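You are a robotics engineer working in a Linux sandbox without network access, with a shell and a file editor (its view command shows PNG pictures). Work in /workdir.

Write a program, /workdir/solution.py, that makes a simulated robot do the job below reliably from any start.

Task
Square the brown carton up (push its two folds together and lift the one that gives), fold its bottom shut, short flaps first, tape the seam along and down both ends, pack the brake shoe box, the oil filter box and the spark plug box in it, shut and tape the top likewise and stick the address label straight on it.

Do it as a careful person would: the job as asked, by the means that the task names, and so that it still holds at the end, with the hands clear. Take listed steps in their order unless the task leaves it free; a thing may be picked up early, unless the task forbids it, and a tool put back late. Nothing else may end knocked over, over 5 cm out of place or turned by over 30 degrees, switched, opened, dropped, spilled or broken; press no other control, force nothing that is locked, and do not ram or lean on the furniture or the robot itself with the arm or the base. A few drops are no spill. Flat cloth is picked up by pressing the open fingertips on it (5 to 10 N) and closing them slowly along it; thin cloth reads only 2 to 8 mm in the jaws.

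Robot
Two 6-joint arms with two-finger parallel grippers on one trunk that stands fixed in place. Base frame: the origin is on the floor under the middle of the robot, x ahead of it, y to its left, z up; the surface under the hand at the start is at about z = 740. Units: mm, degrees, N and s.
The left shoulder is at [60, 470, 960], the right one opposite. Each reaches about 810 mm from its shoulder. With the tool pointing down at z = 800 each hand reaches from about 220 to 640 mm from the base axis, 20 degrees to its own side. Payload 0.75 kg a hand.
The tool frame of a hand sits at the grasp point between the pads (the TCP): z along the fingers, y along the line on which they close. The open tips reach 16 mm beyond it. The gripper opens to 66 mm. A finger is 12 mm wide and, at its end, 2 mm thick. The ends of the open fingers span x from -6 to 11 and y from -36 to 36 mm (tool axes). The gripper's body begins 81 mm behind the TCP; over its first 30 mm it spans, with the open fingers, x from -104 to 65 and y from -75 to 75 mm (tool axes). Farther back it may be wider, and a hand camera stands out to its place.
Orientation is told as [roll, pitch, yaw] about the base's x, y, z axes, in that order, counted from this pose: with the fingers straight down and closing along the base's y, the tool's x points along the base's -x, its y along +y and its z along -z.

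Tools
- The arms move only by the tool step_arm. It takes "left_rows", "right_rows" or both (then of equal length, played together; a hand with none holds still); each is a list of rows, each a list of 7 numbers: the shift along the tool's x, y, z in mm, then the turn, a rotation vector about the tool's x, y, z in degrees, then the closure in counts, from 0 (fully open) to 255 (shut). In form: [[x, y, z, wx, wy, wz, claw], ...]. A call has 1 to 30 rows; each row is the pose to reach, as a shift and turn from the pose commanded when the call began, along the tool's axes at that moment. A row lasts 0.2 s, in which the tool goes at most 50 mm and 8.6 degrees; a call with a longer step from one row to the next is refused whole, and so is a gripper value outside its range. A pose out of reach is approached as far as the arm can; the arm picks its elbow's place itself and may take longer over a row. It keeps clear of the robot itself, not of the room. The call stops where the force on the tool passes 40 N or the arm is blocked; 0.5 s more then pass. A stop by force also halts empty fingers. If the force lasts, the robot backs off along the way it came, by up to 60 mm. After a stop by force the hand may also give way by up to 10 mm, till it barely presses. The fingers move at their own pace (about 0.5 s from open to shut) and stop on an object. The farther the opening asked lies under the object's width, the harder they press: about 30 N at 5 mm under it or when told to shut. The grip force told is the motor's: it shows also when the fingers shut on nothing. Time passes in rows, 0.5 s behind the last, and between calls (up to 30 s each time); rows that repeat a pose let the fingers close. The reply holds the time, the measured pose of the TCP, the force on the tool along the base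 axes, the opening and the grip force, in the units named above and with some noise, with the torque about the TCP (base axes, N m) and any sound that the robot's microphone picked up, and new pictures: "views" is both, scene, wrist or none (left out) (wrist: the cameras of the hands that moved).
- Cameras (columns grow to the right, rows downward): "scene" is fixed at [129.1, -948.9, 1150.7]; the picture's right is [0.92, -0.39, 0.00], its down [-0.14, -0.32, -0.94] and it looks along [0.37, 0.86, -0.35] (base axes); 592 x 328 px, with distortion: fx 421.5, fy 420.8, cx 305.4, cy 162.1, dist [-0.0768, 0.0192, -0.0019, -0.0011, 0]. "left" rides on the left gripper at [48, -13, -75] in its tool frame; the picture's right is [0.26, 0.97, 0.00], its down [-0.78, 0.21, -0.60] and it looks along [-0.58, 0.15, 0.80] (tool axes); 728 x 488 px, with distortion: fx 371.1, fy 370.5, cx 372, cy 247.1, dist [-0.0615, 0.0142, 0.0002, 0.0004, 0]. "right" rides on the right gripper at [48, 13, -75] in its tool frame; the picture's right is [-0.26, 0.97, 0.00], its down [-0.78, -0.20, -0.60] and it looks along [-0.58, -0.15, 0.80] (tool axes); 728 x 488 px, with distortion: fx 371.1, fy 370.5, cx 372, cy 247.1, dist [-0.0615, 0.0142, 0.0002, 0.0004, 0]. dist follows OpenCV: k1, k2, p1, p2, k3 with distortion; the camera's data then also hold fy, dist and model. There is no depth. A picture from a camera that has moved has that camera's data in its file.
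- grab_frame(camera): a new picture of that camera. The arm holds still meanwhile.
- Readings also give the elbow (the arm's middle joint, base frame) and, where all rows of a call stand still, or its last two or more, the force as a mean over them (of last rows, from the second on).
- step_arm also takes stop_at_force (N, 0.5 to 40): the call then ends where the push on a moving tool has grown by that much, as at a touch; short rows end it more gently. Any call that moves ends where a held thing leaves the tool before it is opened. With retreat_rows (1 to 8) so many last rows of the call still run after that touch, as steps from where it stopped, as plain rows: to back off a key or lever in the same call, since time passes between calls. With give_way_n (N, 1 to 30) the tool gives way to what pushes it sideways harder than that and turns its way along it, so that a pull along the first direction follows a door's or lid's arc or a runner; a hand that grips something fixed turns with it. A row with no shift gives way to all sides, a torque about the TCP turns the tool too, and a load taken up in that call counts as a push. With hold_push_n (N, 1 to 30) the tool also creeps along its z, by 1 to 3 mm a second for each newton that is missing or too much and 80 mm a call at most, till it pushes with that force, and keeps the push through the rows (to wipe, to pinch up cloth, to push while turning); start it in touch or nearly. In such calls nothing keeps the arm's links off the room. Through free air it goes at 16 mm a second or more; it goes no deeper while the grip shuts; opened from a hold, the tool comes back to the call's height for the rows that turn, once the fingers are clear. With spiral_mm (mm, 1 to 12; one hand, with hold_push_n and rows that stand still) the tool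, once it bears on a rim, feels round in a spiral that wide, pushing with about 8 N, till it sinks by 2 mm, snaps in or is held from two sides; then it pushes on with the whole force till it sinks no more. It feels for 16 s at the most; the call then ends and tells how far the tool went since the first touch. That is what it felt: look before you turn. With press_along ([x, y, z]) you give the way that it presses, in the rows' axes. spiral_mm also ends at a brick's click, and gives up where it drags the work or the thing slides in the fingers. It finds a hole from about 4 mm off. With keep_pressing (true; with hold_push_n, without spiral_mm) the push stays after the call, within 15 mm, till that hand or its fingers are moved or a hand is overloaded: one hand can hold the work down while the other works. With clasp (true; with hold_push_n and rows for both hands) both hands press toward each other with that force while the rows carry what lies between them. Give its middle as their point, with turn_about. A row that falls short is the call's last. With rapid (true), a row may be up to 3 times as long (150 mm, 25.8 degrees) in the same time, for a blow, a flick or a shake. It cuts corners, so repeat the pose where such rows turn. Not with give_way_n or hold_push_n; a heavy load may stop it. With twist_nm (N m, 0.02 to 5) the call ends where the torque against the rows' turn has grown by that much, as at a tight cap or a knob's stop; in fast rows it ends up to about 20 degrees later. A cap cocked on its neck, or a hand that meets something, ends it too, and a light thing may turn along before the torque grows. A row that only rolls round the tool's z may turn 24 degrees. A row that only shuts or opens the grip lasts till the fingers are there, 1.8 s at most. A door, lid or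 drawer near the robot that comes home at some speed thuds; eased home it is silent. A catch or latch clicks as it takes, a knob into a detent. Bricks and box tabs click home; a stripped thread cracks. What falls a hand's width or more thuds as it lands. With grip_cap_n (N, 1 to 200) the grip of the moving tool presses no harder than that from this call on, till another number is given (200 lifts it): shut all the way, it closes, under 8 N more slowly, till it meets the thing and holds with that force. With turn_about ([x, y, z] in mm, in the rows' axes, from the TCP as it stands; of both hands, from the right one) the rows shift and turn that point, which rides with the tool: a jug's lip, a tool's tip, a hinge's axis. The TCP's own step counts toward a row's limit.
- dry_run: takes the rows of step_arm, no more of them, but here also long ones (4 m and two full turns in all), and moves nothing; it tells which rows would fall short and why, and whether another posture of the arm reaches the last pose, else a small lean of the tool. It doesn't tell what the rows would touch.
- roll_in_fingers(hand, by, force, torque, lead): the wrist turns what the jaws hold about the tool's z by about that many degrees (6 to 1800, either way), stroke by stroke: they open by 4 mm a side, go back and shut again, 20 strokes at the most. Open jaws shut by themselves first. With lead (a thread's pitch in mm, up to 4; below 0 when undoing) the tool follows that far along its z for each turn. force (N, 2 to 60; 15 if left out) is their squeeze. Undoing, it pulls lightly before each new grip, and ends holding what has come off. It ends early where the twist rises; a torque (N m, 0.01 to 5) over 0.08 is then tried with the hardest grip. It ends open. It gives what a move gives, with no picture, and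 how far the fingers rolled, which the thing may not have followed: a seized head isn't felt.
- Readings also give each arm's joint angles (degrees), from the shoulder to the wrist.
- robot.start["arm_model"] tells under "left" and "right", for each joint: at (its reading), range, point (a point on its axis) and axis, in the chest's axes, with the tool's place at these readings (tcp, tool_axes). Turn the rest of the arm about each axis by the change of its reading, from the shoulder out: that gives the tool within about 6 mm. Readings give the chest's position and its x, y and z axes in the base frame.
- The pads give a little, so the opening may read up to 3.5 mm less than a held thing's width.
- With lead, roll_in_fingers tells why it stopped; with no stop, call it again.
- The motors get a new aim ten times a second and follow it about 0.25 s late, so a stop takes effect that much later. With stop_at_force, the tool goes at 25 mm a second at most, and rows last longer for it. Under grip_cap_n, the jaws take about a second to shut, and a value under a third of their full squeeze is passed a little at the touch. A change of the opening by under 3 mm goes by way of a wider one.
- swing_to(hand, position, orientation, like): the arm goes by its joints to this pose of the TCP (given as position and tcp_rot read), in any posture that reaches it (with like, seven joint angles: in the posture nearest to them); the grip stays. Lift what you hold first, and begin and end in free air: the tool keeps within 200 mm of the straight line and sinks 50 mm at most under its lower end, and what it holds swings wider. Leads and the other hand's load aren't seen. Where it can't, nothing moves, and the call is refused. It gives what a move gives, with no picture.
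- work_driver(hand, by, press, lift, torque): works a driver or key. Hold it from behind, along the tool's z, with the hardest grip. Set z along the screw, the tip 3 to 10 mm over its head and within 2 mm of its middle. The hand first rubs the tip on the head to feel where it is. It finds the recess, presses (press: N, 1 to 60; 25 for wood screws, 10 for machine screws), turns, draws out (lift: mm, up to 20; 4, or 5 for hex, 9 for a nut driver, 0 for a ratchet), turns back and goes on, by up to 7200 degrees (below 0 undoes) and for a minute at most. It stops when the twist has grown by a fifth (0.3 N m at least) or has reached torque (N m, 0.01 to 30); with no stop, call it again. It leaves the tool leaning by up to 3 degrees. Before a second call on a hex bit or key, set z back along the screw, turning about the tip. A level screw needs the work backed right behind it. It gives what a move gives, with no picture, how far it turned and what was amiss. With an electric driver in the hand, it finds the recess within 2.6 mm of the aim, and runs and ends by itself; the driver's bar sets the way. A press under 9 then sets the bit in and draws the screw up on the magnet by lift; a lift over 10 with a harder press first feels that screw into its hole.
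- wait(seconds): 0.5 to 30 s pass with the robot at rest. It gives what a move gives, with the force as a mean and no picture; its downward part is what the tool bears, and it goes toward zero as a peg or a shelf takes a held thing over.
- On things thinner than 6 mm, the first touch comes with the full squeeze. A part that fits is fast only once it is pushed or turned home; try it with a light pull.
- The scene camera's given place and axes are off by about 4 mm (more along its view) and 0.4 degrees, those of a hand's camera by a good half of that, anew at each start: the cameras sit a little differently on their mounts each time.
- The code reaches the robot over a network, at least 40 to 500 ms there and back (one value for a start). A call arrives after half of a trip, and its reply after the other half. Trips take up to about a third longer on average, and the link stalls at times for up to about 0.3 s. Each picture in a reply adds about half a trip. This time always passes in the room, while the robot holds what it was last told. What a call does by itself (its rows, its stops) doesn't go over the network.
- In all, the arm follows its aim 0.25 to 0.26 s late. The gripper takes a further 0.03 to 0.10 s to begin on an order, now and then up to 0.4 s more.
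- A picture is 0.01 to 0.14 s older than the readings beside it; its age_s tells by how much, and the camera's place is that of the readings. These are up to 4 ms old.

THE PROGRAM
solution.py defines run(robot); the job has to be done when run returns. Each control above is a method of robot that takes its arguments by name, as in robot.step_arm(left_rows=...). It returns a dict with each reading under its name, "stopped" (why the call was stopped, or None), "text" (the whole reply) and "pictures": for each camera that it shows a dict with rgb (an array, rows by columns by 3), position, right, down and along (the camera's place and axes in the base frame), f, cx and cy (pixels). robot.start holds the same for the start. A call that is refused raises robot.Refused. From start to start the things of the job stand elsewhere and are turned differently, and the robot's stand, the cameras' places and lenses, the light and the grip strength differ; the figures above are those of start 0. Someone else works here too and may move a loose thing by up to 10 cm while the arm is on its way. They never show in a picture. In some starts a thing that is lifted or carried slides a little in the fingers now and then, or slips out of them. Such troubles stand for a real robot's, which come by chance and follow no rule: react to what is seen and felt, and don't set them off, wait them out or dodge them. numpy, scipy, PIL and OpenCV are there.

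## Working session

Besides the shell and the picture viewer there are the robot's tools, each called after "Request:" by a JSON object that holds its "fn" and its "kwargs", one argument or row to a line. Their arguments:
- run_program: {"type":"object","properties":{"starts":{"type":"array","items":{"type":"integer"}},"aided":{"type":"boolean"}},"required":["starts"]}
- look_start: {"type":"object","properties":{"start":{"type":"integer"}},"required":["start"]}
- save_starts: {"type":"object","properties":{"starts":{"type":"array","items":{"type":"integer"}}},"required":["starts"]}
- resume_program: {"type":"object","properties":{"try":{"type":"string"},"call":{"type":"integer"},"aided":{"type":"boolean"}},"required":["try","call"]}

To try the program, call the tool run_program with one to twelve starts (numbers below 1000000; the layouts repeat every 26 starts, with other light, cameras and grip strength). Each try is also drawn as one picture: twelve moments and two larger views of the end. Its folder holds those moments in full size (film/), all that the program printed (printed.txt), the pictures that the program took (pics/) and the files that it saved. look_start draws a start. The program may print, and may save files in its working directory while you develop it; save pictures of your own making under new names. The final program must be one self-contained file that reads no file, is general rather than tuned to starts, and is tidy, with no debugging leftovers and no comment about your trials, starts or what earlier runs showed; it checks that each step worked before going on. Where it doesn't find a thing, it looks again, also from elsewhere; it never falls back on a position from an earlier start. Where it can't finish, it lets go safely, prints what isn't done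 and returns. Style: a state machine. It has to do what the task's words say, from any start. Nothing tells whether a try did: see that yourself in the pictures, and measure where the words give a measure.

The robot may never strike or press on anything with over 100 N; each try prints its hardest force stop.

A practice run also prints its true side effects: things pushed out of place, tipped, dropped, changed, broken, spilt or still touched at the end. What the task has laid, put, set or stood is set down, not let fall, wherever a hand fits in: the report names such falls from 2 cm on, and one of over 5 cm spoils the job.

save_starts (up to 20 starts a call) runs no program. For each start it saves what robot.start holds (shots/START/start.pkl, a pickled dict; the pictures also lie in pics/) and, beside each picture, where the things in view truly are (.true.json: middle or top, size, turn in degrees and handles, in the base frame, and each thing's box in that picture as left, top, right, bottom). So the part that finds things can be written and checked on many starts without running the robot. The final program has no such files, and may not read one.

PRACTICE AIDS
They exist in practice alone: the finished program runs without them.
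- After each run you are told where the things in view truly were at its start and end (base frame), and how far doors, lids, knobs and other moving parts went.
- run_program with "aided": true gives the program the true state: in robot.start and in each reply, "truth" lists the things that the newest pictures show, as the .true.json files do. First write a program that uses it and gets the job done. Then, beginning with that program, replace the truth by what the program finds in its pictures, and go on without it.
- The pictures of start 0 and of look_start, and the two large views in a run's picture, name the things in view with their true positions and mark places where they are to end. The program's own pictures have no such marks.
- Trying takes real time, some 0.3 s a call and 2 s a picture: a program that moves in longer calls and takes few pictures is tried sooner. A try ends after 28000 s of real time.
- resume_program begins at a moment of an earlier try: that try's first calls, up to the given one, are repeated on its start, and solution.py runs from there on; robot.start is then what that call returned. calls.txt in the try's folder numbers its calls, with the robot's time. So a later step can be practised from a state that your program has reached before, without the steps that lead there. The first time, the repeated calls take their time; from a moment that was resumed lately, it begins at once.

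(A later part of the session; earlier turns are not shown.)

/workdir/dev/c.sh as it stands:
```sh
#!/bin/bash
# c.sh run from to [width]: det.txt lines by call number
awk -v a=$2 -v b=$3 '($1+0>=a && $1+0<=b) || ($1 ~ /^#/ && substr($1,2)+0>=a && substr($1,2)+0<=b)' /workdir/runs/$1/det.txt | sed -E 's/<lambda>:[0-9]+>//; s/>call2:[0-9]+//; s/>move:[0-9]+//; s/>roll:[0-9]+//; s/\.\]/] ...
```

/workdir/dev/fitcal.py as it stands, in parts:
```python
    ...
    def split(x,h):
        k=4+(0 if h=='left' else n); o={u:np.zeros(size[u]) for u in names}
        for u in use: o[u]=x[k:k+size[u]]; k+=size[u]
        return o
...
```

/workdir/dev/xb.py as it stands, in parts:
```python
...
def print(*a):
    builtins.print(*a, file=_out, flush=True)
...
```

Request:
{"fn": "run_program", "kwargs": {
  "starts": [80,85,90,63],
  "aided": true
}}

```text
start 80: the program ran to its end; ended at 358 s after 99 calls; force stops 0; side effects: none; picture: runs/065_start80/film.png
truly, at the start (base frame, mm): brown carton middle [340.0, -125.0, 742.0], turned -90.0 degrees; brake shoe box middle [421.0, 254.0, 757.0], turned -86.0 degrees; brown carton inside top [295.0, -125.0, 818.0], turned -90.0 degrees; oil filter box middle [210.0, 121.0, 760.0], turned 74.0 degrees; spark plug box middle [336.0, 25.0, 752.0], turned -151.0 degrees; address label middle [445.0, 120.0, 815.0], turned -90.0 degrees; red tape gun middle [364.0, -526.0, 769.0], turned 10.0 degrees; label feeder middle [471.0, 120.0, 777.0], turned -90.0 degrees; brown carton back top flap middle [429.0, -275.0, 751.0], turned to 0.0 degrees (shut 90.0, open 0.0); brown carton left wall middle [340.0, -90.0, 748.0], turned to 2.0 degrees (shut 90.0, open 0.0); brown carton left bottom flap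 middle [255.0, -90.0, 748.0], turned to 0.0 degrees (shut 90.0, open 0.0); brown carton back wall middle [340.0, -275.0, 751.0], turned to 178.0 degrees (shut 90.0, open 0.0); brown carton left top flap middle [425.0, -90.0, 748.0], turned to 0.0 degrees (shut 90.0, open 0.0); brown carton front bottom flap middle [251.0, -125.0, 742.0], turned to 0.0 degrees (shut 90.0, open 0.0); brown carton front top flap middle [429.0, -125.0, 742.0], turned to 0.0 degrees (shut 90.0, open 0.0); leaflet middle [729.0, -200.0, 873.0], turned -90.0 degrees
truly, at the end (base frame, mm): brown carton middle [355.0, -139.0, 742.0], turned -86.0 degrees; brake shoe box middle [421.0, 254.0, 757.0], turned -86.0 degrees; oil filter box middle [210.0, 121.0, 760.0], turned 74.0 degrees; spark plug box middle [296.0, 273.0, 752.0], turned -89.0 degrees; address label middle [445.0, 120.0, 815.0], turned -90.0 degrees; brown carton back bottom flap middle [267.0, -158.0, 895.0], turned to 0.1 degrees (shut 90.0, open 0.0); brown carton back wall middle [356.0, -152.0, 895.0], turned to 95.1 degrees (shut 90.0, open 0.0); brown carton left wall middle [349.0, -34.0, 819.0], turned to 84.9 degrees (shut 90.0, open 0.0); brown carton left bottom flap middle [264.0, -39.0, 819.0], turned to 0.0 degrees (shut 90.0, open 0.0); brown carton right bottom flap middle [278.0, -262.0, 818.0], turned to 0.2 degrees (shut 90.0, open 0.0); brown carton right wall middle [362.0, -257.0, 818.0], turned to 84.9 degrees (shut 90.0, open 0.0); brown carton left top flap middle [434.0, -29.0, 819.0], turned to 0.0 degrees (shut 90.0, open 0.0); brown carton back top flap middle [445.0, -147.0, 895.0], turned to 0.0 degrees (shut 90.0, open 0.0); brown carton right top flap middle [447.0, -252.0, 818.0], turned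 to 0.0 degrees (shut 90.0, open 0.0); label feeder middle [471.0, 120.0, 777.0], turned -90.0 degrees; brown carton front bottom flap middle [267.0, -145.0, 742.0], turned to 0.3 degrees (shut 90.0, open 0.0)
truly, parts that move: brown carton back top flap turns from 90 (shut) to 0 (open) degrees: 0 at the start, 0 to 0 on the way, 0 at the end; brown carton left wall turns from 90 (shut) to 0 (open) degrees: 2 at the start, 2 to 135 on the way, 84.9 at the end; brown carton left bottom flap turns from 90 (shut) to 0 (open) degrees: 0 at the start, 0 to 0 on the way, 0 at the end; brown carton back wall turns from 90 (shut) to 0 (open) degrees: 178 at the start, 45 to 178 on the way, 95.1 at the end; brown carton left top flap turns from 90 (shut) to 0 (open) degrees: 0 at the start, 0 to 0 on the way, 0 at the end; brown carton front bottom flap turns from 90 (shut) to 0 (open) degrees: 0 at the start, 0 to 0.3 on the way, 0.3 at the end; brown carton front top flap turns from 90 (shut) to 0 (open) degrees: 0 at the start, 0 to 0.1 on the way, 0.1 at the end; brown carton back bottom flap turns from 90 (shut) to 0 (open) degrees: 0 at the start, 0 to 0.1 on the way, 0.1 at the end
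square: the carton has not opened

start 85: the program ran to its end; ended at 215 s after 79 calls; force stops 0; side effects: none; picture: runs/065_start85/film.png
truly, at the start (base frame, mm): brown carton middle [390.0, -25.0, 742.0], turned -90.0 degrees; brake shoe box middle [325.0, 225.0, 757.0], turned 0.0 degrees; brown carton inside top [345.0, -25.0, 818.0], turned -90.0 degrees; oil filter box middle [376.0, 312.0, 760.0], turned 106.0 degrees; spark plug box middle [283.0, 136.0, 752.0], turned 77.0 degrees; address label middle [495.0, 220.0, 815.0], turned -90.0 degrees; brown carton left wall middle [390.0, 10.0, 748.0], turned to 2.0 degrees (shut 90.0, open 0.0); brown carton left bottom flap middle [305.0, 10.0, 748.0], turned to 0.0 degrees (shut 90.0, open 0.0); brown carton front bottom flap middle [301.0, -25.0, 742.0], turned to 0.0 degrees (shut 90.0, open 0.0); brown carton back wall middle [390.0, -175.0, 751.0], turned to 178.0 degrees (shut 90.0, open 0.0); brown carton left top flap middle [475.0, 10.0, 748.0], turned to 0.0 degrees (shut 90.0, open 0.0); brown carton back bottom flap middle [301.0, -175.0, 751.0], turned to 0.0 degrees (shut 90.0, open 0.0); brown carton front top flap middle [479.0, -25.0, 742.0], turned to 0.0 degrees (shut 90.0, open 0.0); label feeder middle [521.0, 220.0, 777.0], turned -90.0 degrees; brown carton back top flap middle [479.0, -175.0, 751.0], turned to 0.0 degrees (shut 90.0, open 0.0); red tape gun middle [414.0, -426.0, 769.0], turned 10.0 degrees
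truly, at the end (base frame, mm): brown carton middle [388.0, -33.0, 742.0], turned -90.0 degrees; brake shoe box middle [315.0, 429.0, 757.0], turned 31.0 degrees; oil filter box middle [376.0, 312.0, 760.0], turned 106.0 degrees; spark plug box middle [495.0, 387.0, 752.0], turned 150.0 degrees; address label middle [495.0, 220.0, 815.0], turned -90.0 degrees; brown carton back bottom flap middle [299.0, -47.0, 895.0], turned to 0.0 degrees (shut 90.0, open 0.0); brown carton back wall middle [388.0, -48.0, 895.0], turned to 95.5 degrees (shut 90.0, open 0.0); brown carton left wall middle [389.0, 71.0, 819.0], turned to 84.5 degrees (shut 90.0, open 0.0); brown carton left bottom flap middle [304.0, 72.0, 819.0], turned to 0.0 degrees (shut 90.0, open 0.0); brown carton right bottom flap middle [303.0, -152.0, 818.0], turned to 0.1 degrees (shut 90.0, open 0.0); brown carton right wall middle [388.0, -152.0, 818.0], turned to 84.5 degrees (shut 90.0, open 0.0); brown carton back top flap middle [477.0, -48.0, 895.0], turned to 0.0 degrees (shut 90.0, open 0.0); brown carton left top flap middle [474.0, 71.0, 819.0], turned to 0.0 degrees (shut 90.0, open 0.0); brown carton right top flap middle [473.0, -152.0, 818.0], turned to 0.0 degrees (shut 90.0, open 0.0); label feeder middle [521.0, 220.0, 777.0], turned -90.0 degrees; brown carton front bottom flap middle [300.0, -33.0, 742.0], turned to 0.2 degrees (shut 90.0, open 0.0)
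truly, parts that move: brown carton left wall turns from 90 (shut) to 0 (open) degrees: 2 at the start, 2 to 135 on the way, 84.5 at the end; brown carton left bottom flap turns from 90 (shut) to 0 (open) degrees: 0 at the start, 0 to 0 on the way, 0 at the end; brown carton front bottom flap turns from 90 (shut) to 0 (open) degrees: 0 at the start, 0 to 0.2 on the way, 0.2 at the end; brown carton back wall turns from 90 (shut) to 0 (open) degrees: 178 at the start, 45 to 178 on the way, 95.5 at the end; brown carton left top flap turns from 90 (shut) to 0 (open) degrees: 0 at the start, 0 to 0 on the way, 0 at the end; brown carton back bottom flap turns from 90 (shut) to 0 (open) degrees: 0 at the start, 0 to 0 on the way, 0 at the end; brown carton front top flap turns from 90 (shut) to 0 (open) degrees: 0 at the start, 0 to 0.3 on the way, 0.3 at the end; brown carton back top flap turns from 90 (shut) to 0 (open) degrees: 0 at the start, 0 to 0 on the way, 0 at the end

start 90: the program ran to its end; ended at 266 s after 81 calls; force stops 0; side effects: none; picture: runs/065_start90/film.png
truly, at the start (base frame, mm): brake shoe box middle [284.0, 284.0, 757.0], turned -134.0 degrees; brown carton inside top [310.0, -49.0, 818.0], turned -57.0 degrees; oil filter box middle [418.0, 360.0, 760.0], turned -6.0 degrees; spark plug box middle [259.0, 156.0, 752.0], turned -103.0 degrees; address label middle [445.0, 188.0, 815.0], turned -102.0 degrees; label feeder middle [471.0, 182.0, 777.0], turned -102.0 degrees; brown carton left wall middle [329.0, 5.0, 748.0], turned to 2.0 degrees (shut 90.0, open 0.0); brown carton front bottom flap middle [273.0, -73.0, 742.0], turned to 0.0 degrees (shut 90.0, open 0.0); brown carton left bottom flap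 middle [257.0, -41.0, 748.0], turned to 0.0 degrees (shut 90.0, open 0.0); brown carton back wall middle [429.0, -151.0, 751.0], turned to 178.0 degrees (shut 90.0, open 0.0); brown carton back bottom flap middle [354.0, -199.0, 751.0], turned to 0.0 degrees (shut 90.0, open 0.0); brown carton front top flap middle [423.0, 23.0, 742.0], turned to 0.0 degrees (shut 90.0, open 0.0); brown carton left top flap middle [400.0, 51.0, 748.0], turned to 0.0 degrees (shut 90.0, open 0.0); brown carton right wall middle [448.0, -181.0, 744.0], turned to 2.0 degrees (shut 90.0, open 0.0); brown carton right bottom flap middle [376.0, -226.0, 744.0], turned to -0.0 degrees (shut 90.0, open 0.0); brown carton back top flap middle [504.0, -103.0, 751.0], turned to 0.0 degrees (shut 90.0, open 0.0)
truly, at the end (base frame, mm): brown carton middle [356.0, -68.0, 742.0], turned -84.0 degrees; brake shoe box middle [284.0, 284.0, 757.0], turned -134.0 degrees; oil filter box middle [418.0, 360.0, 760.0], turned -6.0 degrees; spark plug box middle [284.0, 427.0, 752.0], turned -178.0 degrees; address label middle [445.0, 188.0, 815.0], turned -102.0 degrees; brown carton back bottom flap middle [269.0, -89.0, 895.0], turned to 0.4 degrees (shut 90.0, open 0.0); brown carton back wall middle [357.0, -80.0, 895.0], turned to 94.5 degrees (shut 90.0, open 0.0); brown carton left bottom flap middle [261.0, 29.0, 819.0], turned to 0.0 degrees (shut 90.0, open 0.0); brown carton right bottom flap middle [284.0, -194.0, 818.0], turned to -0.0 degrees (shut 90.0, open 0.0); brown carton right wall middle [368.0, -185.0, 818.0], turned to 85.5 degrees (shut 90.0, open 0.0); brown carton left wall middle [345.0, 37.0, 819.0], turned to 85.5 degrees (shut 90.0, open 0.0); brown carton back top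 flap middle [446.0, -70.0, 895.0], turned to 0.0 degrees (shut 90.0, open 0.0); brown carton right top flap middle [453.0, -176.0, 818.0], turned to -0.0 degrees (shut 90.0, open 0.0); brown carton left top flap middle [430.0, 46.0, 819.0], turned to 0.0 degrees (shut 90.0, open 0.0); brown carton front bottom flap middle [268.0, -77.0, 742.0], turned to 0.3 degrees (shut 90.0, open 0.0); label feeder middle [471.0, 182.0, 777.0], turned -102.0 degrees
truly, parts that move: brown carton left wall turns from 90 (shut) to 0 (open) degrees: 2 at the start, 2 to 135 on the way, 85.5 at the end; brown carton front bottom flap turns from 90 (shut) to 0 (open) degrees: 0 at the start, 0 to 0.3 on the way, 0.3 at the end; brown carton left bottom flap turns from 90 (shut) to 0 (open) degrees: 0 at the start, 0 to 0 on the way, 0 at the end; brown carton back wall turns from 90 (shut) to 0 (open) degrees: 178 at the start, 45 to 178 on the way, 94.5 at the end; brown carton back bottom flap turns from 90 (shut) to 0 (open) degrees: 0 at the start, 0 to 0.5 on the way, 0.4 at the end; brown carton front top flap turns from 90 (shut) to 0 (open) degrees: 0 at the start, 0 to 0.5 on the way, 0.5 at the end; brown carton left top flap turns from 90 (shut) to 0 (open) degrees: 0 at the start, 0 to 0 on the way, 0 at the end; brown carton right wall turns from 90 (shut) to 0 (open) degrees: 2 at the start, 2 to 135 on the way, 85.5 at the end

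start 63: the program ran to its end; ended at 269 s after 96 calls; force stops 0; side effects: none; picture: runs/065_start63/film.png
truly, at the start (base frame, mm): brown carton middle [440.0, -25.0, 742.0], turned -90.0 degrees; brake shoe box middle [375.0, 225.0, 757.0], turned 0.0 degrees; brown carton inside top [395.0, -25.0, 818.0], turned -90.0 degrees; oil filter box middle [446.0, 360.0, 760.0], turned 148.0 degrees; spark plug box middle [341.0, 160.0, 752.0], turned 167.0 degrees; address label middle [545.0, 220.0, 815.0], turned -90.0 degrees; brown carton left bottom flap middle [355.0, 10.0, 748.0], turned to 0.0 degrees (shut 90.0, open 0.0); brown carton front bottom flap middle [351.0, -25.0, 742.0], turned to 0.0 degrees (shut 90.0, open 0.0); brown carton back bottom flap middle [351.0, -175.0, 751.0], turned to 0.0 degrees (shut 90.0, open 0.0); brown carton left wall middle [440.0, 10.0, 748.0], turned to 2.0 degrees (shut 90.0, open 0.0); brown carton back wall middle [440.0, -175.0, 751.0], turned to 178.0 degrees (shut 90.0, open 0.0); label feeder middle [571.0, 220.0, 777.0], turned -90.0 degrees; brown carton left top flap middle [525.0, 10.0, 748.0], turned to 0.0 degrees (shut 90.0, open 0.0); brown carton front top flap middle [529.0, -25.0, 742.0], turned to 0.0 degrees (shut 90.0, open 0.0); brown carton back top flap middle [529.0, -175.0, 751.0], turned to 0.0 degrees (shut 90.0, open 0.0)
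truly, at the end (base frame, mm): brown carton middle [384.0, -41.0, 742.0], turned -94.0 degrees; brake shoe box middle [311.0, 305.0, 757.0], turned 90.0 degrees; oil filter box middle [446.0, 360.0, 760.0], turned 148.0 degrees; spark plug box middle [333.0, 449.0, 752.0], turned 0.0 degrees; address label middle [545.0, 220.0, 815.0], turned -90.0 degrees; brown carton back bottom flap middle [294.0, -48.0, 895.0], turned to 0.0 degrees (shut 90.0, open 0.0); brown carton back wall middle [383.0, -55.0, 895.0], turned to 95.2 degrees (shut 90.0, open 0.0); brown carton left bottom flap middle [307.0, 70.0, 819.0], turned to 0.0 degrees (shut 90.0, open 0.0); brown carton right bottom flap middle [291.0, -153.0, 818.0], turned to -0.0 degrees (shut 90.0, open 0.0); brown carton right wall middle [376.0, -159.0, 818.0], turned to 84.8 degrees (shut 90.0, open 0.0); brown carton left wall middle [392.0, 64.0, 819.0], turned to 84.8 degrees (shut 90.0, open 0.0); brown carton back top flap middle [472.0, -61.0, 895.0], turned to 0.0 degrees (shut 90.0, open 0.0); brown carton right top flap middle [460.0, -165.0, 818.0], turned to 0.0 degrees (shut 90.0, open 0.0); brown carton left top flap middle [476.0, 58.0, 819.0], turned to 0.0 degrees (shut 90.0, open 0.0); brown carton front bottom flap middle [295.0, -35.0, 742.0], turned to 0.2 degrees (shut 90.0, open 0.0); label feeder middle [571.0, 220.0, 777.0], turned -90.0 degrees
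truly, parts that move: brown carton left bottom flap turns from 90 (shut) to 0 (open) degrees: 0 at the start, 0 to 0 on the way, 0 at the end; brown carton front bottom flap turns from 90 (shut) to 0 (open) degrees: 0 at the start, 0 to 0.2 on the way, 0.2 at the end; brown carton back bottom flap turns from 90 (shut) to 0 (open) degrees: 0 at the start, 0 to 0 on the way, 0 at the end; brown carton left wall turns from 90 (shut) to 0 (open) degrees: 2 at the start, 2 to 135 on the way, 84.8 at the end; brown carton back wall turns from 90 (shut) to 0 (open) degrees: 178 at the start, 45 to 178 on the way, 95.2 at the end; brown carton left top flap turns from 90 (shut) to 0 (open) degrees: 0 at the start, 0 to 0 on the way, 0 at the end; brown carton front top flap turns from 90 (shut) to 0 (open) degrees: 0 at the start, 0 to 0.2 on the way, 0.2 at the end; brown carton back top flap turns from 90 (shut) to 0 (open) degrees: 0 at the start, 0 to 0 on the way, 0 at the end
```

```bash
cd /workdir/dev; for r in 065_start80 065_start85 065_start90 065_start63; do echo $r; for n in $(grep " span" ../runs/$r/out.txt | sed 's/ *#\([0-9]*\).*/\1/' | awk 'NR%2'); do ./c.sh $r $((n)) $((n+2)) 260 | sed 's/square:[0-9]* //'; done; grep "STRAY" ../runs/$r/out.txt; done; for r in 95 91 92 101; do echo == $r; grep -B3 -A2 "TROUBLE\|STRAYED" ../runs/064_start$r/out.txt | cut -c1-200; done
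```

```text
065_start80
 #68 span 377.5
68 t242 rows14 | l at[314 -28 742] lag[-1.3 -0.9 0.4] p[ 2.1 -25.9 0 ] F[ 5 14 -6] w0.0 | r at[ 344 -409 742] lag[-1.2 -1.5 0.4] p[-2.1 25.9 0 ] F[ 6 -27 1] w21.8
69 t245 rows12 | l at[313 -28 742] lag[-1.7 -0.1 0.6] p[ 2.1 -25.9 0 ] F[ 4 17 -4] w0.0 | r at[ 344 -404 783] lag[ 0.1 -4.4 0.6] p[-2.1 25.9 0 ] F[ 1 -28 -2] w21.8
 #70 span 377.0
70 t248 rows11 | l at[319 -22 742] lag[3.9 5.2 0.6] p[ 0.3 -4 0 ] F[ 2 4 -2] w0.0 | r at[ 343 -396 811] lag[-0.1 -8.8 -0.3] p[-0.3 4 0 ] F[ 1 -10 -4] w21.8
 #88 span 375.4
88 t320 rows16 | l at[318 -28 744] lag[-1.5 -1.4 2.7] p[ 2 -28.9 0 ] F[-2 24 0] w0.0 | r at[ 347 -408 743] lag[-0 -1.5 1.1] p[-2 28.9 0 ] F[ 6 -30 -2] w21.9
89 t324 rows12 | l at[318 -27 743] lag[-1.5 -0.9 2.3] p[ 2 -28.9 0 ] F[-3 26 -1] w0.0 | r at[ 347 -400 785] lag[ 0.5 -0.6 2.4] p[-2 28.9 0 ] F[ 0 -28 3] w21.9
 #90 span 364.4
90 t327 rows13 | l at[318 -26 743] lag[-1.4 0.3 2 ] p[ 0.3 -4 0 ] F[ 2 2 -3] w0.0 | r at[ 345 -389 811] lag[-0.1 -2.6 -0.4] p[-0.3 4 0 ] F[ 0 -7 -5] w21.9
065_start85
 #68 span 375.2
68 t181 rows14 | l at[361 86 741] lag[-5 -2.3 0.8] p[ 0.1 -26 0 ] F[ 5 20 -4] w0.0 | r at[ 365 -295 741] lag[-3.3 -2.5 0.1] p[-0.1 26 0 ] F[ -7 -31 6] w22.1
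69 t184 rows12 | l at[361 86 741] lag[-5.4 -2 0.8] p[ 0.1 -26 0 ] F[ 4 21 -5] w0.0 | r at[ 365 -287 783] lag[-3.3 -2 1.3] p[-0.1 26 0 ] F[ -2 -28 2] w22.1
 #70 span 364.9
70 t187 rows11 | l at[361 88 741] lag[-4.6 -0.1 1 ] p[ 0 -4 0] F[ 3 1 -7] w0.0 | r at[ 367 -276 810] lag[-1.2 -3.4 -0.7] p[-0 4 0] F[-1 -6 -4] w22.1
065_start90
 #70 span 380.3
70 t226 rows14 | l at[320 51 742] lag[-2.9 -1.2 2.6] p[ 2.9 -25.8 0 ] F[ 1 15 -2] w0.0 | r at[ 365 -329 742] lag[-0.2 -2.7 0.7] p[-2.9 25.8 0 ] F[ -0 -28 7] w22.4
71 t229 rows12 | l at[319 51 742] lag[-3.3 -0.7 2.6] p[ 2.9 -25.8 0 ] F[ 1 17 -2] w0.0 | r at[ 365 -321 785] lag[ 0.7 -1.9 2.6] p[-2.9 25.8 0 ] F[ 3 -26 1] w22.4
 #72 span 370.1
72 t232 rows11 | l at[322 53 742] lag[-1.1 0.6 2.3] p[ 0.4 -4 0 ] F[-1 2 -0] w0.0 | r at[ 363 -311 810] lag[-0.1 -4.4 -1.2] p[-0.4 4 0 ] F[ 1 -7 -4] w22.4
065_start63
 #85 span 378.0
85 t232 rows14 | l at[387 75 742] lag[-4.5 -1.8 1.2] p[ -1.6 -26 0 ] F[ 5 22 -1] w0.0 | r at[ 365 -308 742] lag[-3 -4 0.7] p[ 1.6 26 0 ] F[ -9 -31 7] w65.8
86 t235 rows12 | l at[387 75 742] lag[-4.8 -1.4 1 ] p[ -1.6 -26 0 ] F[ 5 24 -2] w0.0 | r at[ 365 -300 784] lag[-3.5 -3.2 1.1] p[ 1.6 26 0 ] F[ -3 -29 3] w65.8
 #87 span 365.9
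87 t238 rows11 | l at[391 77 743] lag[-1 0.3 2 ] p[-0.2 -4 0 ] F[ 0 3 -3] w0.0 | r at[ 368 -287 810] lag[-0.9 -3.5 -1.5] p[0.2 4 0 ] F[-1 -6 -5] w65.8
== 95
  #266 fit_carton r0.0 0.93 n480 moved [ 4.2 -4.2] -0 (394,-158,69) back[ 1.4 -1.3  0.8] front[ 1.8 -2.2  0.8] bb 90/90 rb 90/90 lb 90/90 fb 90/90 shear 88/88
  #266 fit_carton r0.0 0.71 n415 moved [ 4.6 -4.4] -0 (394,-158,69) back[ 1.5 -2.   0.8] front[ 2.4 -2.   0.8] bb 16/90 rb 90/90 lb 90/90 fb 25/90 shear 88/88
#266 t844 cpu151 == flip
  #266 TROUBLE there is no place where the arms can work on the carton flip:2472>tip_over:2038>best_spot:1968>need:1797
  #276 fit_carton r0.0 0.80 n425 moved [-0.  0.] -0 (394,-158,69) back[ 1.  -1.9  0.8] front[ 2.1 -1.5  0.8] lb 90/90 rb 90/90 bb 90/90 shear 88/88 fb 90/90
#276 t861 cpu153 == flip
--
  #483 hold [-97.8   2.4  21.   82.6  -3.5] 0.27 n80 [ 4.1 -5.5 -6.6]
  #490 hold [-97.3   1.8  22.   82.9  -5.2] 0.36 n106 [ 2.1 -4.1 -4.1]
  #493 STOP stopped in row 2 (right hand): the force on the tool passed its limit at 41 N (the readings are from after the in <lambda>:2774>tape:2423>roll:2400>move:699>call2:2714
  #493 TROUBLE stopped in row 2 (right hand): the force on the tool passed its limit at 41 N (the readings are from after the stop); the commanded pose is now the measured one tape:2423>roll:2400>move
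  #497 hold [-88.9   0.1  23.7  93.1  -1.8] 0.45 n132 [-3.7 -5.6  2.7]
  #500 hold [-94.5  -0.2  23.9  91.7  -1.6] 0.54 n172 [-0.3 -2.4  0.5]
== 91
   (277,-243,-74) front[-2.4  0.  -0.5] back[-2.5 -0.2 -0.3] bb 0/0 fb 0/ tape [ 433. -565.][-2.5 -0.3  0.1] label[500.  59.][-0.2  0.1 -0.7] brake[357. 152.][-1.4  0.3 -0.4] oil f[287. 295.][-0.8  0.
#31 t69 cpu23 == make_room
  #33 sight brake[355. 152.][13.2  8.4 -0.4] 
  #38 TROUBLE the fingers have missed the brake shoe box make_room:2260>set_aside:2127>move_box:2088>need:1797
  #47 fit_carton r0.0 0.92 n338 moved [ 0.3 -0.1] -0 (277,-243,-74) back[-2.3 -0.3 -0.3] bb 0/0 shear 2/2 lb 0/0 fb 0/0
  #47 STRAYED [355.2 152.4] [282.8 117.9]
  #49 sight brake[282. 117.][-1.6  1.4 -0.3] 
  #65 sight brake[410. 286.][-1.9  1.5 -0.5] 
--
  #292 fit_carton r0.0 0.94 n499 moved [ 2.7 -2.6] -0 (392,-155,70) back[-0.9  0.7  0.8] front[-1.2 -0.7  0.8] bb 90/90 rb 90/90 lb 90/90 fb 90/90 shear 87/88
  #292 fit_carton r0.0 0.71 n403 moved [ 2.3 -2.7] -0 (392,-155,70) back[-1.3  0.6  0.8] front[-1.6 -0.8  0.8] bb 17/90 rb 90/90 lb 90/90 fb 23/90 shear 87/88
#292 t773 cpu125 == flip
  #292 TROUBLE there is no place where the arms can work on the carton flip:2472>tip_over:2038>best_spot:1968>need:1797
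  #302 fit_carton r0.0 0.90 n485 moved [-0.4 -0.3] -0 (392,-155,69) back[-1.   0.9  0.8] front[-1.8 -1.5  0.8] lb 90/90 rb 90/90 bb 90/90 shear 87/88 fb 90/90
#302 t787 cpu127 == flip
== 92
  #452 fit_carton r0.0 0.89 n530 moved [ 0.5 -1. ] -1 (374,-106,75) back[-0.2 -2.4  0.3] front[ 0.3 -0.7  0.3] rt 90/90 ft 90/90 bt 90/90 lt 90/90 shear 90/89
  #452 fit_carton r0.0 0.72 n436 moved [ 0.5 -1.6] -1 (373,-107,75) back[-0.1 -2.3  0.3] front[ 0.  -2.   0.3] rt 90/90 ft 12/90 bt 28/90 lt 90/90 shear 90/89
#452 t1173 cpu205 == turn
  #469 TROUBLE a pose was out of reach turn:2455>slide_to:2008>play:703>move:699>send:726
  #479 fit_carton r0.0 0.93 n617 moved [7.9 0.7] -0 (368,-89,-45) back[-0.7 -1.5 -0.7] front[-1.4 -0.   0.3] lt 90/90 shear 89/89 bt 90/90 rt 90/90 ft 90/90
#479 t1265 cpu229 == turn
== 101
   (314,-290,-70) front[ 2.9  1.9 -0.5] back[ 3.1  2.  -0.3] bb 0/0 fb 0/ tape [ 385. -606.][4.1 1.8 0.7] label[520.  51.][5.4 2.8 0. ] brake[263. 294.][2.6 3.4 0.7] oil f[369.  54.][3.5 2.6 0.3] spar
#31 t82 cpu22 == make_room
  #34 sight oil f[369.  54.][3.6 3.2 0.5] 
  #40 TROUBLE the fingers have missed the oil filter box make_room:2260>set_aside:2127>move_box:2088>need:1797
  #49 fit_carton r0.0 0.83 n369 moved [-1.1  0.8] 1 (312,-289,-69) back[ 2.7  3.1 -0.3] front[ 1.1  2.4 -0.5] bb 0/0 shear 2/2 lb 0/0 fb 0/0
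  #49 STRAYED [368.6  54.2] [418.9 136.5]
  #51 sight oil f[423. 136.][ 5.1  3.5 -0.4] 
  #65 sight oil f[429. 292.][2.9 4.2 0. ] 
```

```bash
cd /workdir/dev; ./c.sh 064_start95 478 497 230 | cut -c1-230;  sed -n '/#493 TROUBLE/,/take_label/p' ../runs/064_start95/out.txt | grep "==\|TROUBLE\|hold" | cut -c1-100 | tr '\n' ';' | cut -c1-1500; echo; ./c.sh 064_start92 466 470 250
```

```text
 #478 hold [-101.2 3.6 18 85 3.2] 0.37 n108 [ 5.2 -2.2 -5.5]
479 t1516 tape:2410 rows11 heard: rip, rip | r at[ 339 -213 849] lag[-3.3 2.1 -1.2] p[ 0 0 -8.5] F[-1 3 -1] w22.2
 #480 hold [-101.2 4.4 17.1 83.6 2.8] 0.37 n104 [ 7.3 -3.9 -7.7]
481 t1521 tape:2410 rows10 heard: rip | r at[ 327 -251 847] lag[-3 1.8 -2.8] p[ 0 0 -8.5] F[-3 4 -0] w22.2
482 t1524 tape:2411 rows14 | r at[ 322 -272 873] lag[-2.2 1.6 -0.5]  F[-2 5 -3] w21.4
 #483 hold [-97.8 2.4 21 82.6 -3.5] 0.27 n80 [ 4.1 -5.5 -6.6]
484 t1529 tape:2413 rows13 | r at[ 327 -276 836] lag[ 3.3 -2 1.8]  F[ 2 -6 -4] w21.4
485 t1531 tape:2414>lift_off:2197 rows3 | l at[387 -64 850] lag[-2.9 -3.2 4.7]  F[ 4 -4 9] w30.0
486 t1532 tape:2414>lift_off:2201 rows4 | l at[389 -60 875] lag[-1.1 0.6 0.2]  F[ 0 -0 -5] w30.0
487 t1537 tape:2416>begin:1840>travel:751 rows17 | l at[403 -20 815] lag[ 0.1 0.5 -2 ]  F[1 1 2] w0.0
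488 t1539 tape:2417 rows5 | l at[400 -40 815] lag[ 3.6 3.7 -1.9]  F[0 1 2] w0.0
489 t1541 tape:2418 rows4 | l at[400 -40 814] lag[ 3.7 3.6 -3.2] p[-1.8 -5.7 -1.8] F[3 6 5] w0.0 | r at[ 332 -268 847] lag[ 5.2 -3.1 3.6] p[1.8 5.7 0 ] F[ -1 -12 4] w22.2
 #490 hold [-97.3 1.8 22 82.9 -5.2] 0.36 n106 [ 2.1 -4.1 -4.1]
491 t1546 tape:2422 rows14 | l at[408 -31 810] lag[11.5 12.6 -6.4] p[-1.8 -5.7 -1.8] F[-0 15 4] w0.0 | r at[ 335 -277 806] lag[10.3 -6 13.2] p[1.8 5.7 0 ] F[ -4 -23 14] w22.6
492 t1552 tape:2423 rows21 | l at[417 -23 808] lag[20.7 20.2 -9.2] p[-0.9 -2.9 -0.9] F[4 9 4] w0.0 | r at[ 357 -285 816] lag[ 31.9 -13.7 23.4] p[0.9 2.9 0 ] F[-11 -28 25] w23.0
 #493 STOP stopped in row 2 (right hand): the force on the tool passed its limit at 41 N (the readings are from after the in tape:2423
 #493 TROUBLE stopped in row 2 (right hand): the force on the tool passed its limit at 41 N  tape:2423>send:726
493 t1553 tape:2423 rows20 stopped in row 2 (right hand): the force on the tool passed its limit at 41 N  | l at[417 -23 807] lag[0 0 0]  F[-1 2 0] w0.0 | r at[ 358 -287 817] lag[0 0 0]  F[ 1 -1 2] w22.6
494 t1554 recover:2628>let_go:2607 rows1 | l at[419 -23 812] lag[ 2.2 -0.5 4.9]  F[ 4 -2 -5] w0.0 | r at[ 359 -285 820] lag[1.2 2.3 3 ]  F[-1 1 -2] w22.6
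495 t1557 recover:2628>let_go:2612 rows9 | l at[424 -13 882] lag[ 2.5 -1.9 14.4]  F[ 1 -1 -5] w0.0
496 t1559 recover:2628>let_go:2612 rows8 | r at[ 352 -302 872] lag[-1.8 0.3 -1.9]  F[ 0 1 -9] w21.8
 #497 hold [-88.9 0.1 23.7 93.1 -1.8] 0.45 n132 [-3.7 -5.6 2.7]
  #493 TROUBLE stopped in row 2 (right hand): the force on the tool passed its limit at 41 N (the re;  #497 hold [-88.9   0.1  23.7  93.1  -1.8] 0.45 n132 [-3.7 -5.6  2.7];  #500 hold [-94.5  -0.2  23.9  91.7  -1.6] 0.54 n172 [-0.3 -2.4  0.5];#506 t1585 cpu331 == check_tape;#513 t1596 cpu332 == tape;  #524 hold [-91.4  -0.4  22.8  67.3  -0.9] 0.44 n99 [-5.1 -4.1 -2.1];  #528 hold [-94.1  -0.4  24.5  75.8  -1.3] 0.53 n133 [ 0.2 -3.   1.1];  #531 hold [-94.3  -0.9  24.4  75.7   1.6] 0.57 n162 [ 0.6 -2.5  0.2];  #533 hold [-94.5  -0.9  24.3  75.7   2. ] 0.56 n162 [ 0.4 -2.6 -0.9];  #536 hold [-95.4  -0.1  24.3  75.7  -1.3] 0.54 n135 [-0.1 -2.3 -0.6];  #543 hold [-95.6   1.3  25.   76.2  -7.3] 0.50 n116 [-1.7 -2.7 -1.7];  #553 hold [-95.5   0.8  24.5  76.9  -5.9] 0.50 n120 [ 1.9 -2.9  2.6];#559 t1723 cpu343 == check_tape;#564 t1733 cpu345 == turn;#589 t1847 cpu373 == turn;#589 t1847 cpu373 == tape;  #603 hold [-96.3  -0.5  26.4  62.8  -0.7] 0.65 n102 [ 1.7 -2.7 -0.9];  #609 hold [-95.1  -0.1  24.6  75.6  -1.5] 0.60 n150 [ 0.7 -2.7 -0.5];  #612 hold [-95.3  -0.9  25.   76.6   1.3] 0.56 n161 [-1.  -1.8  0.4];  #614 hold [-95.4  -0.9  24.9  76.6   1.6] 0.57 n162 [-0.6 -2.4 -0.6];  #617 hold [-96.4  -0.1  24.5  75.6  -1.3] 0.56 n141 [ 1.2 -2.2 -1.4];  #624 hold [-96.5   0.9  25.4  76.2  -7.1] 0.42 n98 [ 0.6 -2.1 -1.9];  #635 hold [-96.5   0.8  24.7  77.3  -5.8] 0.49 n119 [ 2.6 -2.6  2.6];#641 t1978 cpu384 == check_tape;#646 t1987 cpu385 == take_label;

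466 t1242 turn:2455>slide_to:2006>approach:1893>begin:1840>travel:751 rows25 | l at[266 3 804] lag[ 0.3 -0.5 1.6]  F[ 2 -2 2] w0.0
467 t1248 turn:2455>slide_to:2006>approach:1893>begin:1840>travel:751 rows23 | r at[ 452 -185 804] lag[-1.5 -1 2.1]  F[-8 -2 3] w0.0
 #469 TROUBLE a pose was out of reach turn:2455>slide_to:2008>play:703>send:726
469 t1250 turn:2455>slide_to:2008 rows7 | l at[270 -1 801] lag[0 0 0]  F[ 0 -1 2] w0.0 | r at[ 448 -178 804] lag[0 0 0]  F[10 2 -6] w0.0
470 t1250 recover:2628>let_go:2607 rows1 | l at[269 -1 801] lag[-0.9 0 0 ]  F[ 0 -1 -4] w0.0 | r at[ 451 -176 814] lag[3 1.9 9.9]  F[ 2 1 -3] w0.0
```

View /workdir/runs/064_start95/film.png

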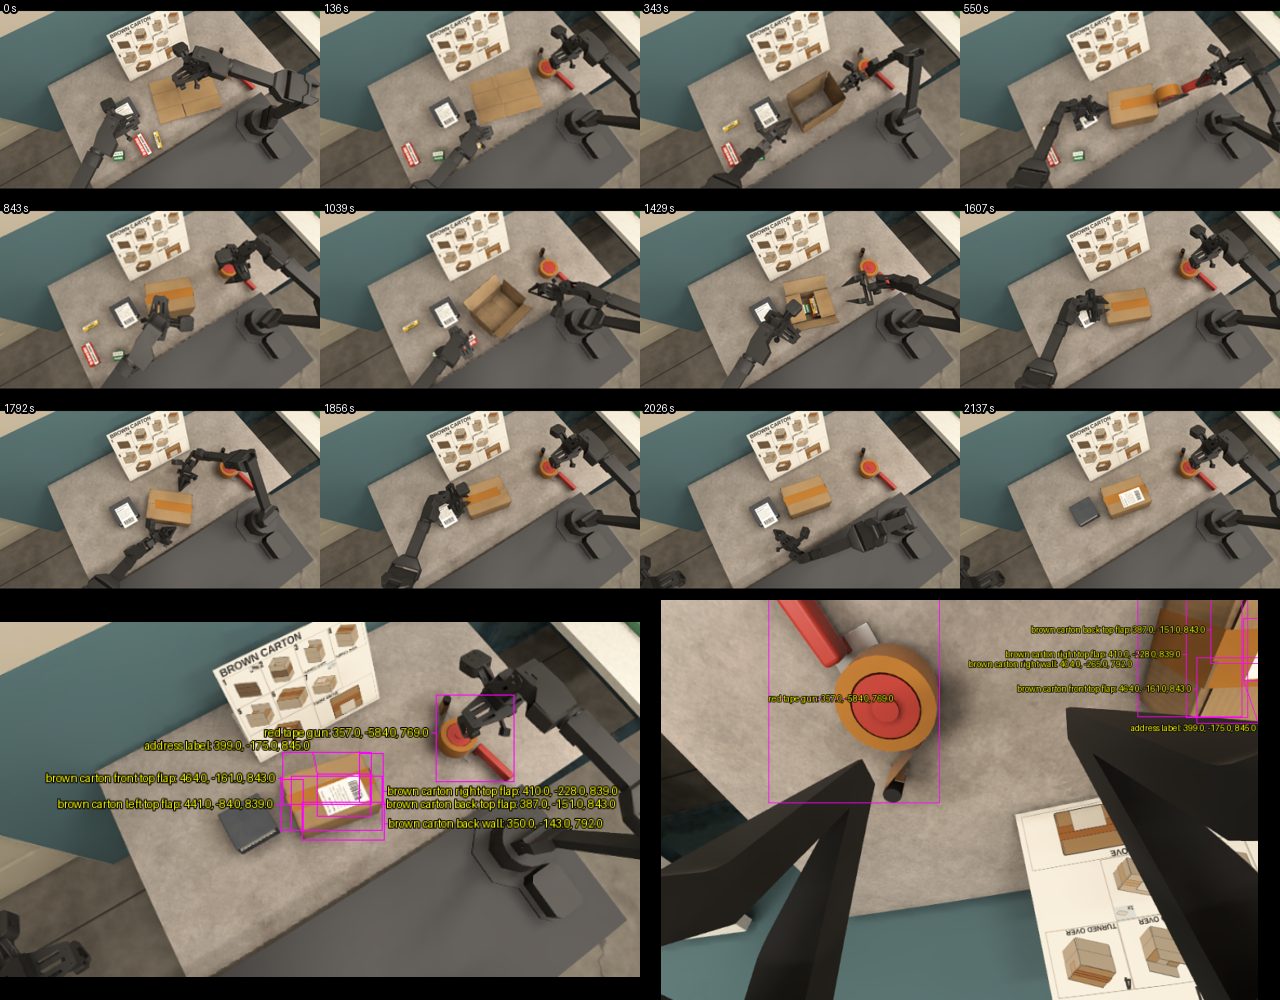

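```bash
cd /workdir/dev; for r in 064_start101 064_start79 064_start85 064_start91 064_start92 064_start95; do echo -n "$r: "; grep -h "tape:2422>" ../runs/$r/det.txt | sed 's/.*| r at[^l]*lag\[\([^]]*\)\].*/\1/' | awk '{printf "%s ",$3}'; echo; done; cd ../fin; cat kin.py vis.py geo.py pln.py mot.py per.py cal.py obj.py eye.py way.py job.py > /tmp/core.py; awk '{n=length($0); if(n>140)a++; if(n>130)b++; if(n>120)c++; if(n>m)m=n} END{print "lines>140:",a,">130:",b,">120:",c,"max",m, NR}' /tmp/core.py; python3 - <<'E'
import ast,re,collections
src=open('/tmp/core.py').read(); t=ast.parse(src)
words=collections.Counter(re.findall(r'[A-Za-z_]\w*',src))
names=set()
for n in ast.walk(t):
    if isinstance(n,(ast.FunctionDef,ast.ClassDef)): names.add(n.name)
    elif isinstance(n,ast.Name) and isinstance(n.ctx,ast.Store): names.add(n.id)
    elif isinstance(n,ast.Attribute) and isinstance(n.ctx,ast.Store): names.add(n.attr)
    elif isinstance(n,ast.arg): names.add(n.arg)
    elif isinstance(n,ast.alias): names.add((n.asname or n.name).split('.')[0])
print([n for n in names if words[n]==1])
top=collections.Counter()
for n in t.body:
    if isinstance(n,(ast.FunctionDef,ast.ClassDef)): top[n.name]+=1
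    elif isinstance(n,ast.Assign):
        for x in ast.walk(n.targets[0]):
            if isinstance(x,ast.Name): top[x.id]+=1
print([k for k,v in top.items() if v>1])
E
cat kin.py vis.py
```

```text
064_start101: -4.4 -2.4 -8.3 -2.8 -1.8 
064_start79: -4. -3.2 -2.4 -3.7 
064_start85: -5.9 -5. -4. -2.3 
064_start91: -5.8 -3.7 -0.8 -5.7 
064_start92: -7.2 -1.8 -4.1 -2.9 
064_start95: -6. -3.4 13.2 -3.2 -0.8 
lines>140: 14 >130: 36 >120: 109 max 159 2686
['LABEL_WIDTH', '__missing__', 'extra']
[]
import collections
import contextlib
import copy
import functools
import itertools
import math
import numpy as np
import cv2
from scipy.spatial import ConvexHull
from scipy.spatial.transform import Rotation as Rot

HANDS = ('left', 'right')
TABLE = 740.0
EX, EY, EZ = np.eye(3)
DOWN = np.diag([-1.0, 1.0, -1.0])
SIGN = {'left': np.array([-1, 1, 1, -1, 1, -1.0]), 'right': np.ones(6)}
Q_LO = np.array([-175, -104, 2, -175, 7, -175.0])
Q_HI = np.array([175, 70, 178, 175, 126, 175.0])
UPPER, UPPER_BEND, FORE, WRIST = math.hypot(60, 300), math.degrees(math.atan2(60, 300)), 300.0, 199.7


def vec(*a):
    return np.array(a, float)


def unit(v):
    v = np.asarray(v, float)
    return v / np.linalg.norm(v)


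def cross(a, b):
    return vec(a[1] * b[2] - a[2] * b[1], a[2] * b[0] - a[0] * b[2], a[0] * b[1] - a[1] * b[0])


def rx(d):
    c, s = math.cos(math.radians(d)), math.sin(math.radians(d))
    return np.array([[1, 0, 0], [0, c, -s], [0, s, c]])


def ry(d):
    c, s = math.cos(math.radians(d)), math.sin(math.radians(d))
    return np.array([[c, 0, s], [0, 1, 0], [-s, 0, c]])


def rz(d):
    c, s = math.cos(math.radians(d)), math.sin(math.radians(d))
    return np.array([[c, -s, 0], [s, c, 0], [0, 0, 1]])


def expm(w):
    """Rotation matrix of a rotation vector in degrees."""
    return cv2.Rodrigues(np.radians(np.asarray(w, float)))[0]


def logm(R):
    return Rot.from_matrix(R).as_rotvec(degrees=True)


def from_rpy(r):
    return rz(r[2]) @ ry(r[1]) @ rx(r[0]) @ DOWN


def to_rpy(R):
    return Rot.from_matrix(R @ DOWN).as_euler('xyz', degrees=True)


def aim(z, y):
    """Tool axes with the fingers along z, closing as nearly along y as can be."""
    z = unit(z)
    y = unit(np.asarray(y, float) - z * np.dot(y, z))
    return np.array([cross(y, z), y, z]).T


def pose(p, R=np.eye(3)):
    T = np.eye(4)
    T[:3, :3], T[:3, 3] = R, p
    return T


def raised(T, height):
    return pose(height * EZ) @ T


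def inv(T):
    return pose(-T[:3, :3].T @ T[:3, 3], T[:3, :3].T)


def apply(T, P):
    return np.asarray(P, float) @ T[:3, :3].T + T[:3, 3]


def wrap(a, period=360.0):
    return (a + period / 2) % period - period / 2


def heading(v):
    return math.degrees(math.atan2(v[1], v[0]))


SHOULDER = {'left': pose((60, 470, 960)), 'right': pose((60, -470, 960))}


def chain(shoulder, q):
    """Tool pose, and a point on and the direction of each joint axis."""
    R1 = shoulder[:3, :3] @ rz(q[0])
    R2 = R1 @ ry(q[1])
    R3 = R2 @ ry(q[2])
    R4 = R3 @ rz(q[3])
    R5 = R4 @ ry(q[4])
    s = shoulder[:3, 3]
    e = s + R2 @ vec(60, 0, 300)
    w = e + FORE * R3[:, 2]
    T = pose(w + WRIST * R5[:, 2], R5 @ rz(q[5]))
    return T, np.array([s, s, e, w, w, w]), np.array([R1[:, 2], R1[:, 1], R1[:, 1], R3[:, 2], R4[:, 1], R5[:, 2]])


def fk(shoulder, q):
    return chain(shoulder, q)[0]


def ik(shoulder, T, near=None):
    """Joint angles for a tool pose (the wrist's posture nearest to `near`), or None beyond the arm's length."""
    T = inv(shoulder) @ T
    w = T[:3, 3] - WRIST * T[:3, 2]
    r, d = math.hypot(w[0], w[1]), np.linalg.norm(w)
    c = (d * d - UPPER ** 2 - FORE ** 2) / (2 * UPPER * FORE)
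    if abs(c) > 1:
        return None
    bend = math.acos(c)
    q1 = math.degrees(math.atan2(w[1], w[0]))
    q2 = math.degrees(math.atan2(r, w[2]) - math.atan2(FORE * math.sin(bend), UPPER + FORE * c)) - UPPER_BEND
    q3 = math.degrees(bend) + UPPER_BEND
    M = (rz(q1) @ ry(q2 + q3)).T @ T[:3, :3]
    q5 = math.degrees(math.acos(min(1, max(-1, M[2, 2]))))
    q4 = math.degrees(math.atan2(M[1, 2], M[0, 2]))
    q6 = math.degrees(math.atan2(M[2, 1], -M[2, 0]))
    a, b = vec(q1, q2, q3, q4, q5, q6), vec(q1, q2, q3, wrap(q4 + 180), -q5, wrap(q6 + 180))
    if near is None:
        return a
    for q in (a, b):
        q[[3, 5]] = near[[3, 5]] + wrap(q[[3, 5]] - near[[3, 5]])
    return a if np.abs(a - near).sum() <= np.abs(b - near).sum() else b


def slack(q):
    """Degrees left to the nearest joint stop or to the stretched elbow."""
    if q is None:
        return -99.0
    return float(min((q - Q_LO).min(), (Q_HI - q).min(), q[2] - 22))


def joints(hand, reading):
    return np.delete(np.array(reading[hand + '_joint angles'], float), 2) * SIGN[hand]


def read_pose(hand, reading):
    return pose(reading[hand + '_position'], from_rpy(reading[hand + '_tcp_rot']))


def blend(A, B, s):
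    return pose(A[:3, 3] + s * (B[:3, 3] - A[:3, 3]), A[:3, :3] @ expm(s * logm(A[:3, :3].T @ B[:3, :3])))


def apart(A, B):
    return float(np.linalg.norm(A[:3, 3] - B[:3, 3])), float(np.linalg.norm(logm(A[:3, :3].T @ B[:3, :3])))


class View:
    """A picture with its lens and the camera's pose (columns: right, down, along)."""

    def __init__(self, camera, pic):
        self.camera, self.keen = camera, 0.4 if camera == 'scene' else 1.0
        self.rgb = np.ascontiguousarray(pic['rgb'])
        self.h, self.w = self.rgb.shape[:2]
        self.K = np.array([[pic['f'], 0, pic['cx']], [0, pic.get('fy', pic['f']), pic['cy']], [0, 0, 1.0]])
        self.dist = np.array(pic.get('dist', np.zeros(5)), float)
        u, _, vt = np.linalg.svd(np.column_stack([pic['right'], pic['down'], pic['along']]))
        self.T = self.told = pose(pic['position'], u @ vt)

    def project(self, P, T=None):
        T = self.T if T is None else T
        c = (np.asarray(P, float) - T[:3, 3]) @ T[:3, :3]
        z = np.maximum(c[..., 2], 1e-3)
        x, y = c[..., 0] / z, c[..., 1] / z
        r2 = np.minimum(x * x + y * y, 2.5)
        k1, k2, p1, p2, k3 = self.dist
        s = 1 + r2 * (k1 + r2 * (k2 + r2 * k3))
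        xc, yc = np.clip(x, -2, 2), np.clip(y, -2, 2)
        u = x * s + 2 * p1 * xc * yc + p2 * (r2 + 2 * xc * xc)
        v = y * s + p1 * (r2 + 2 * yc * yc) + 2 * p2 * xc * yc
        return np.stack([self.K[0, 0] * u + self.K[0, 2], self.K[1, 1] * v + self.K[1, 2]], -1)

    def shows(self, px):
        return sample(self.free, px[None])[0] > 0.9 if len(px) else np.zeros(0, bool)


CAMERA = {hand: pose((47.6, -12.5 * side, -75), aim((-0.5766, 0.1524 * side, 0.8027), (-0.7759, 0.2057 * side, -0.5964)))
          for hand, side in zip(HANDS, (1, -1))}
```

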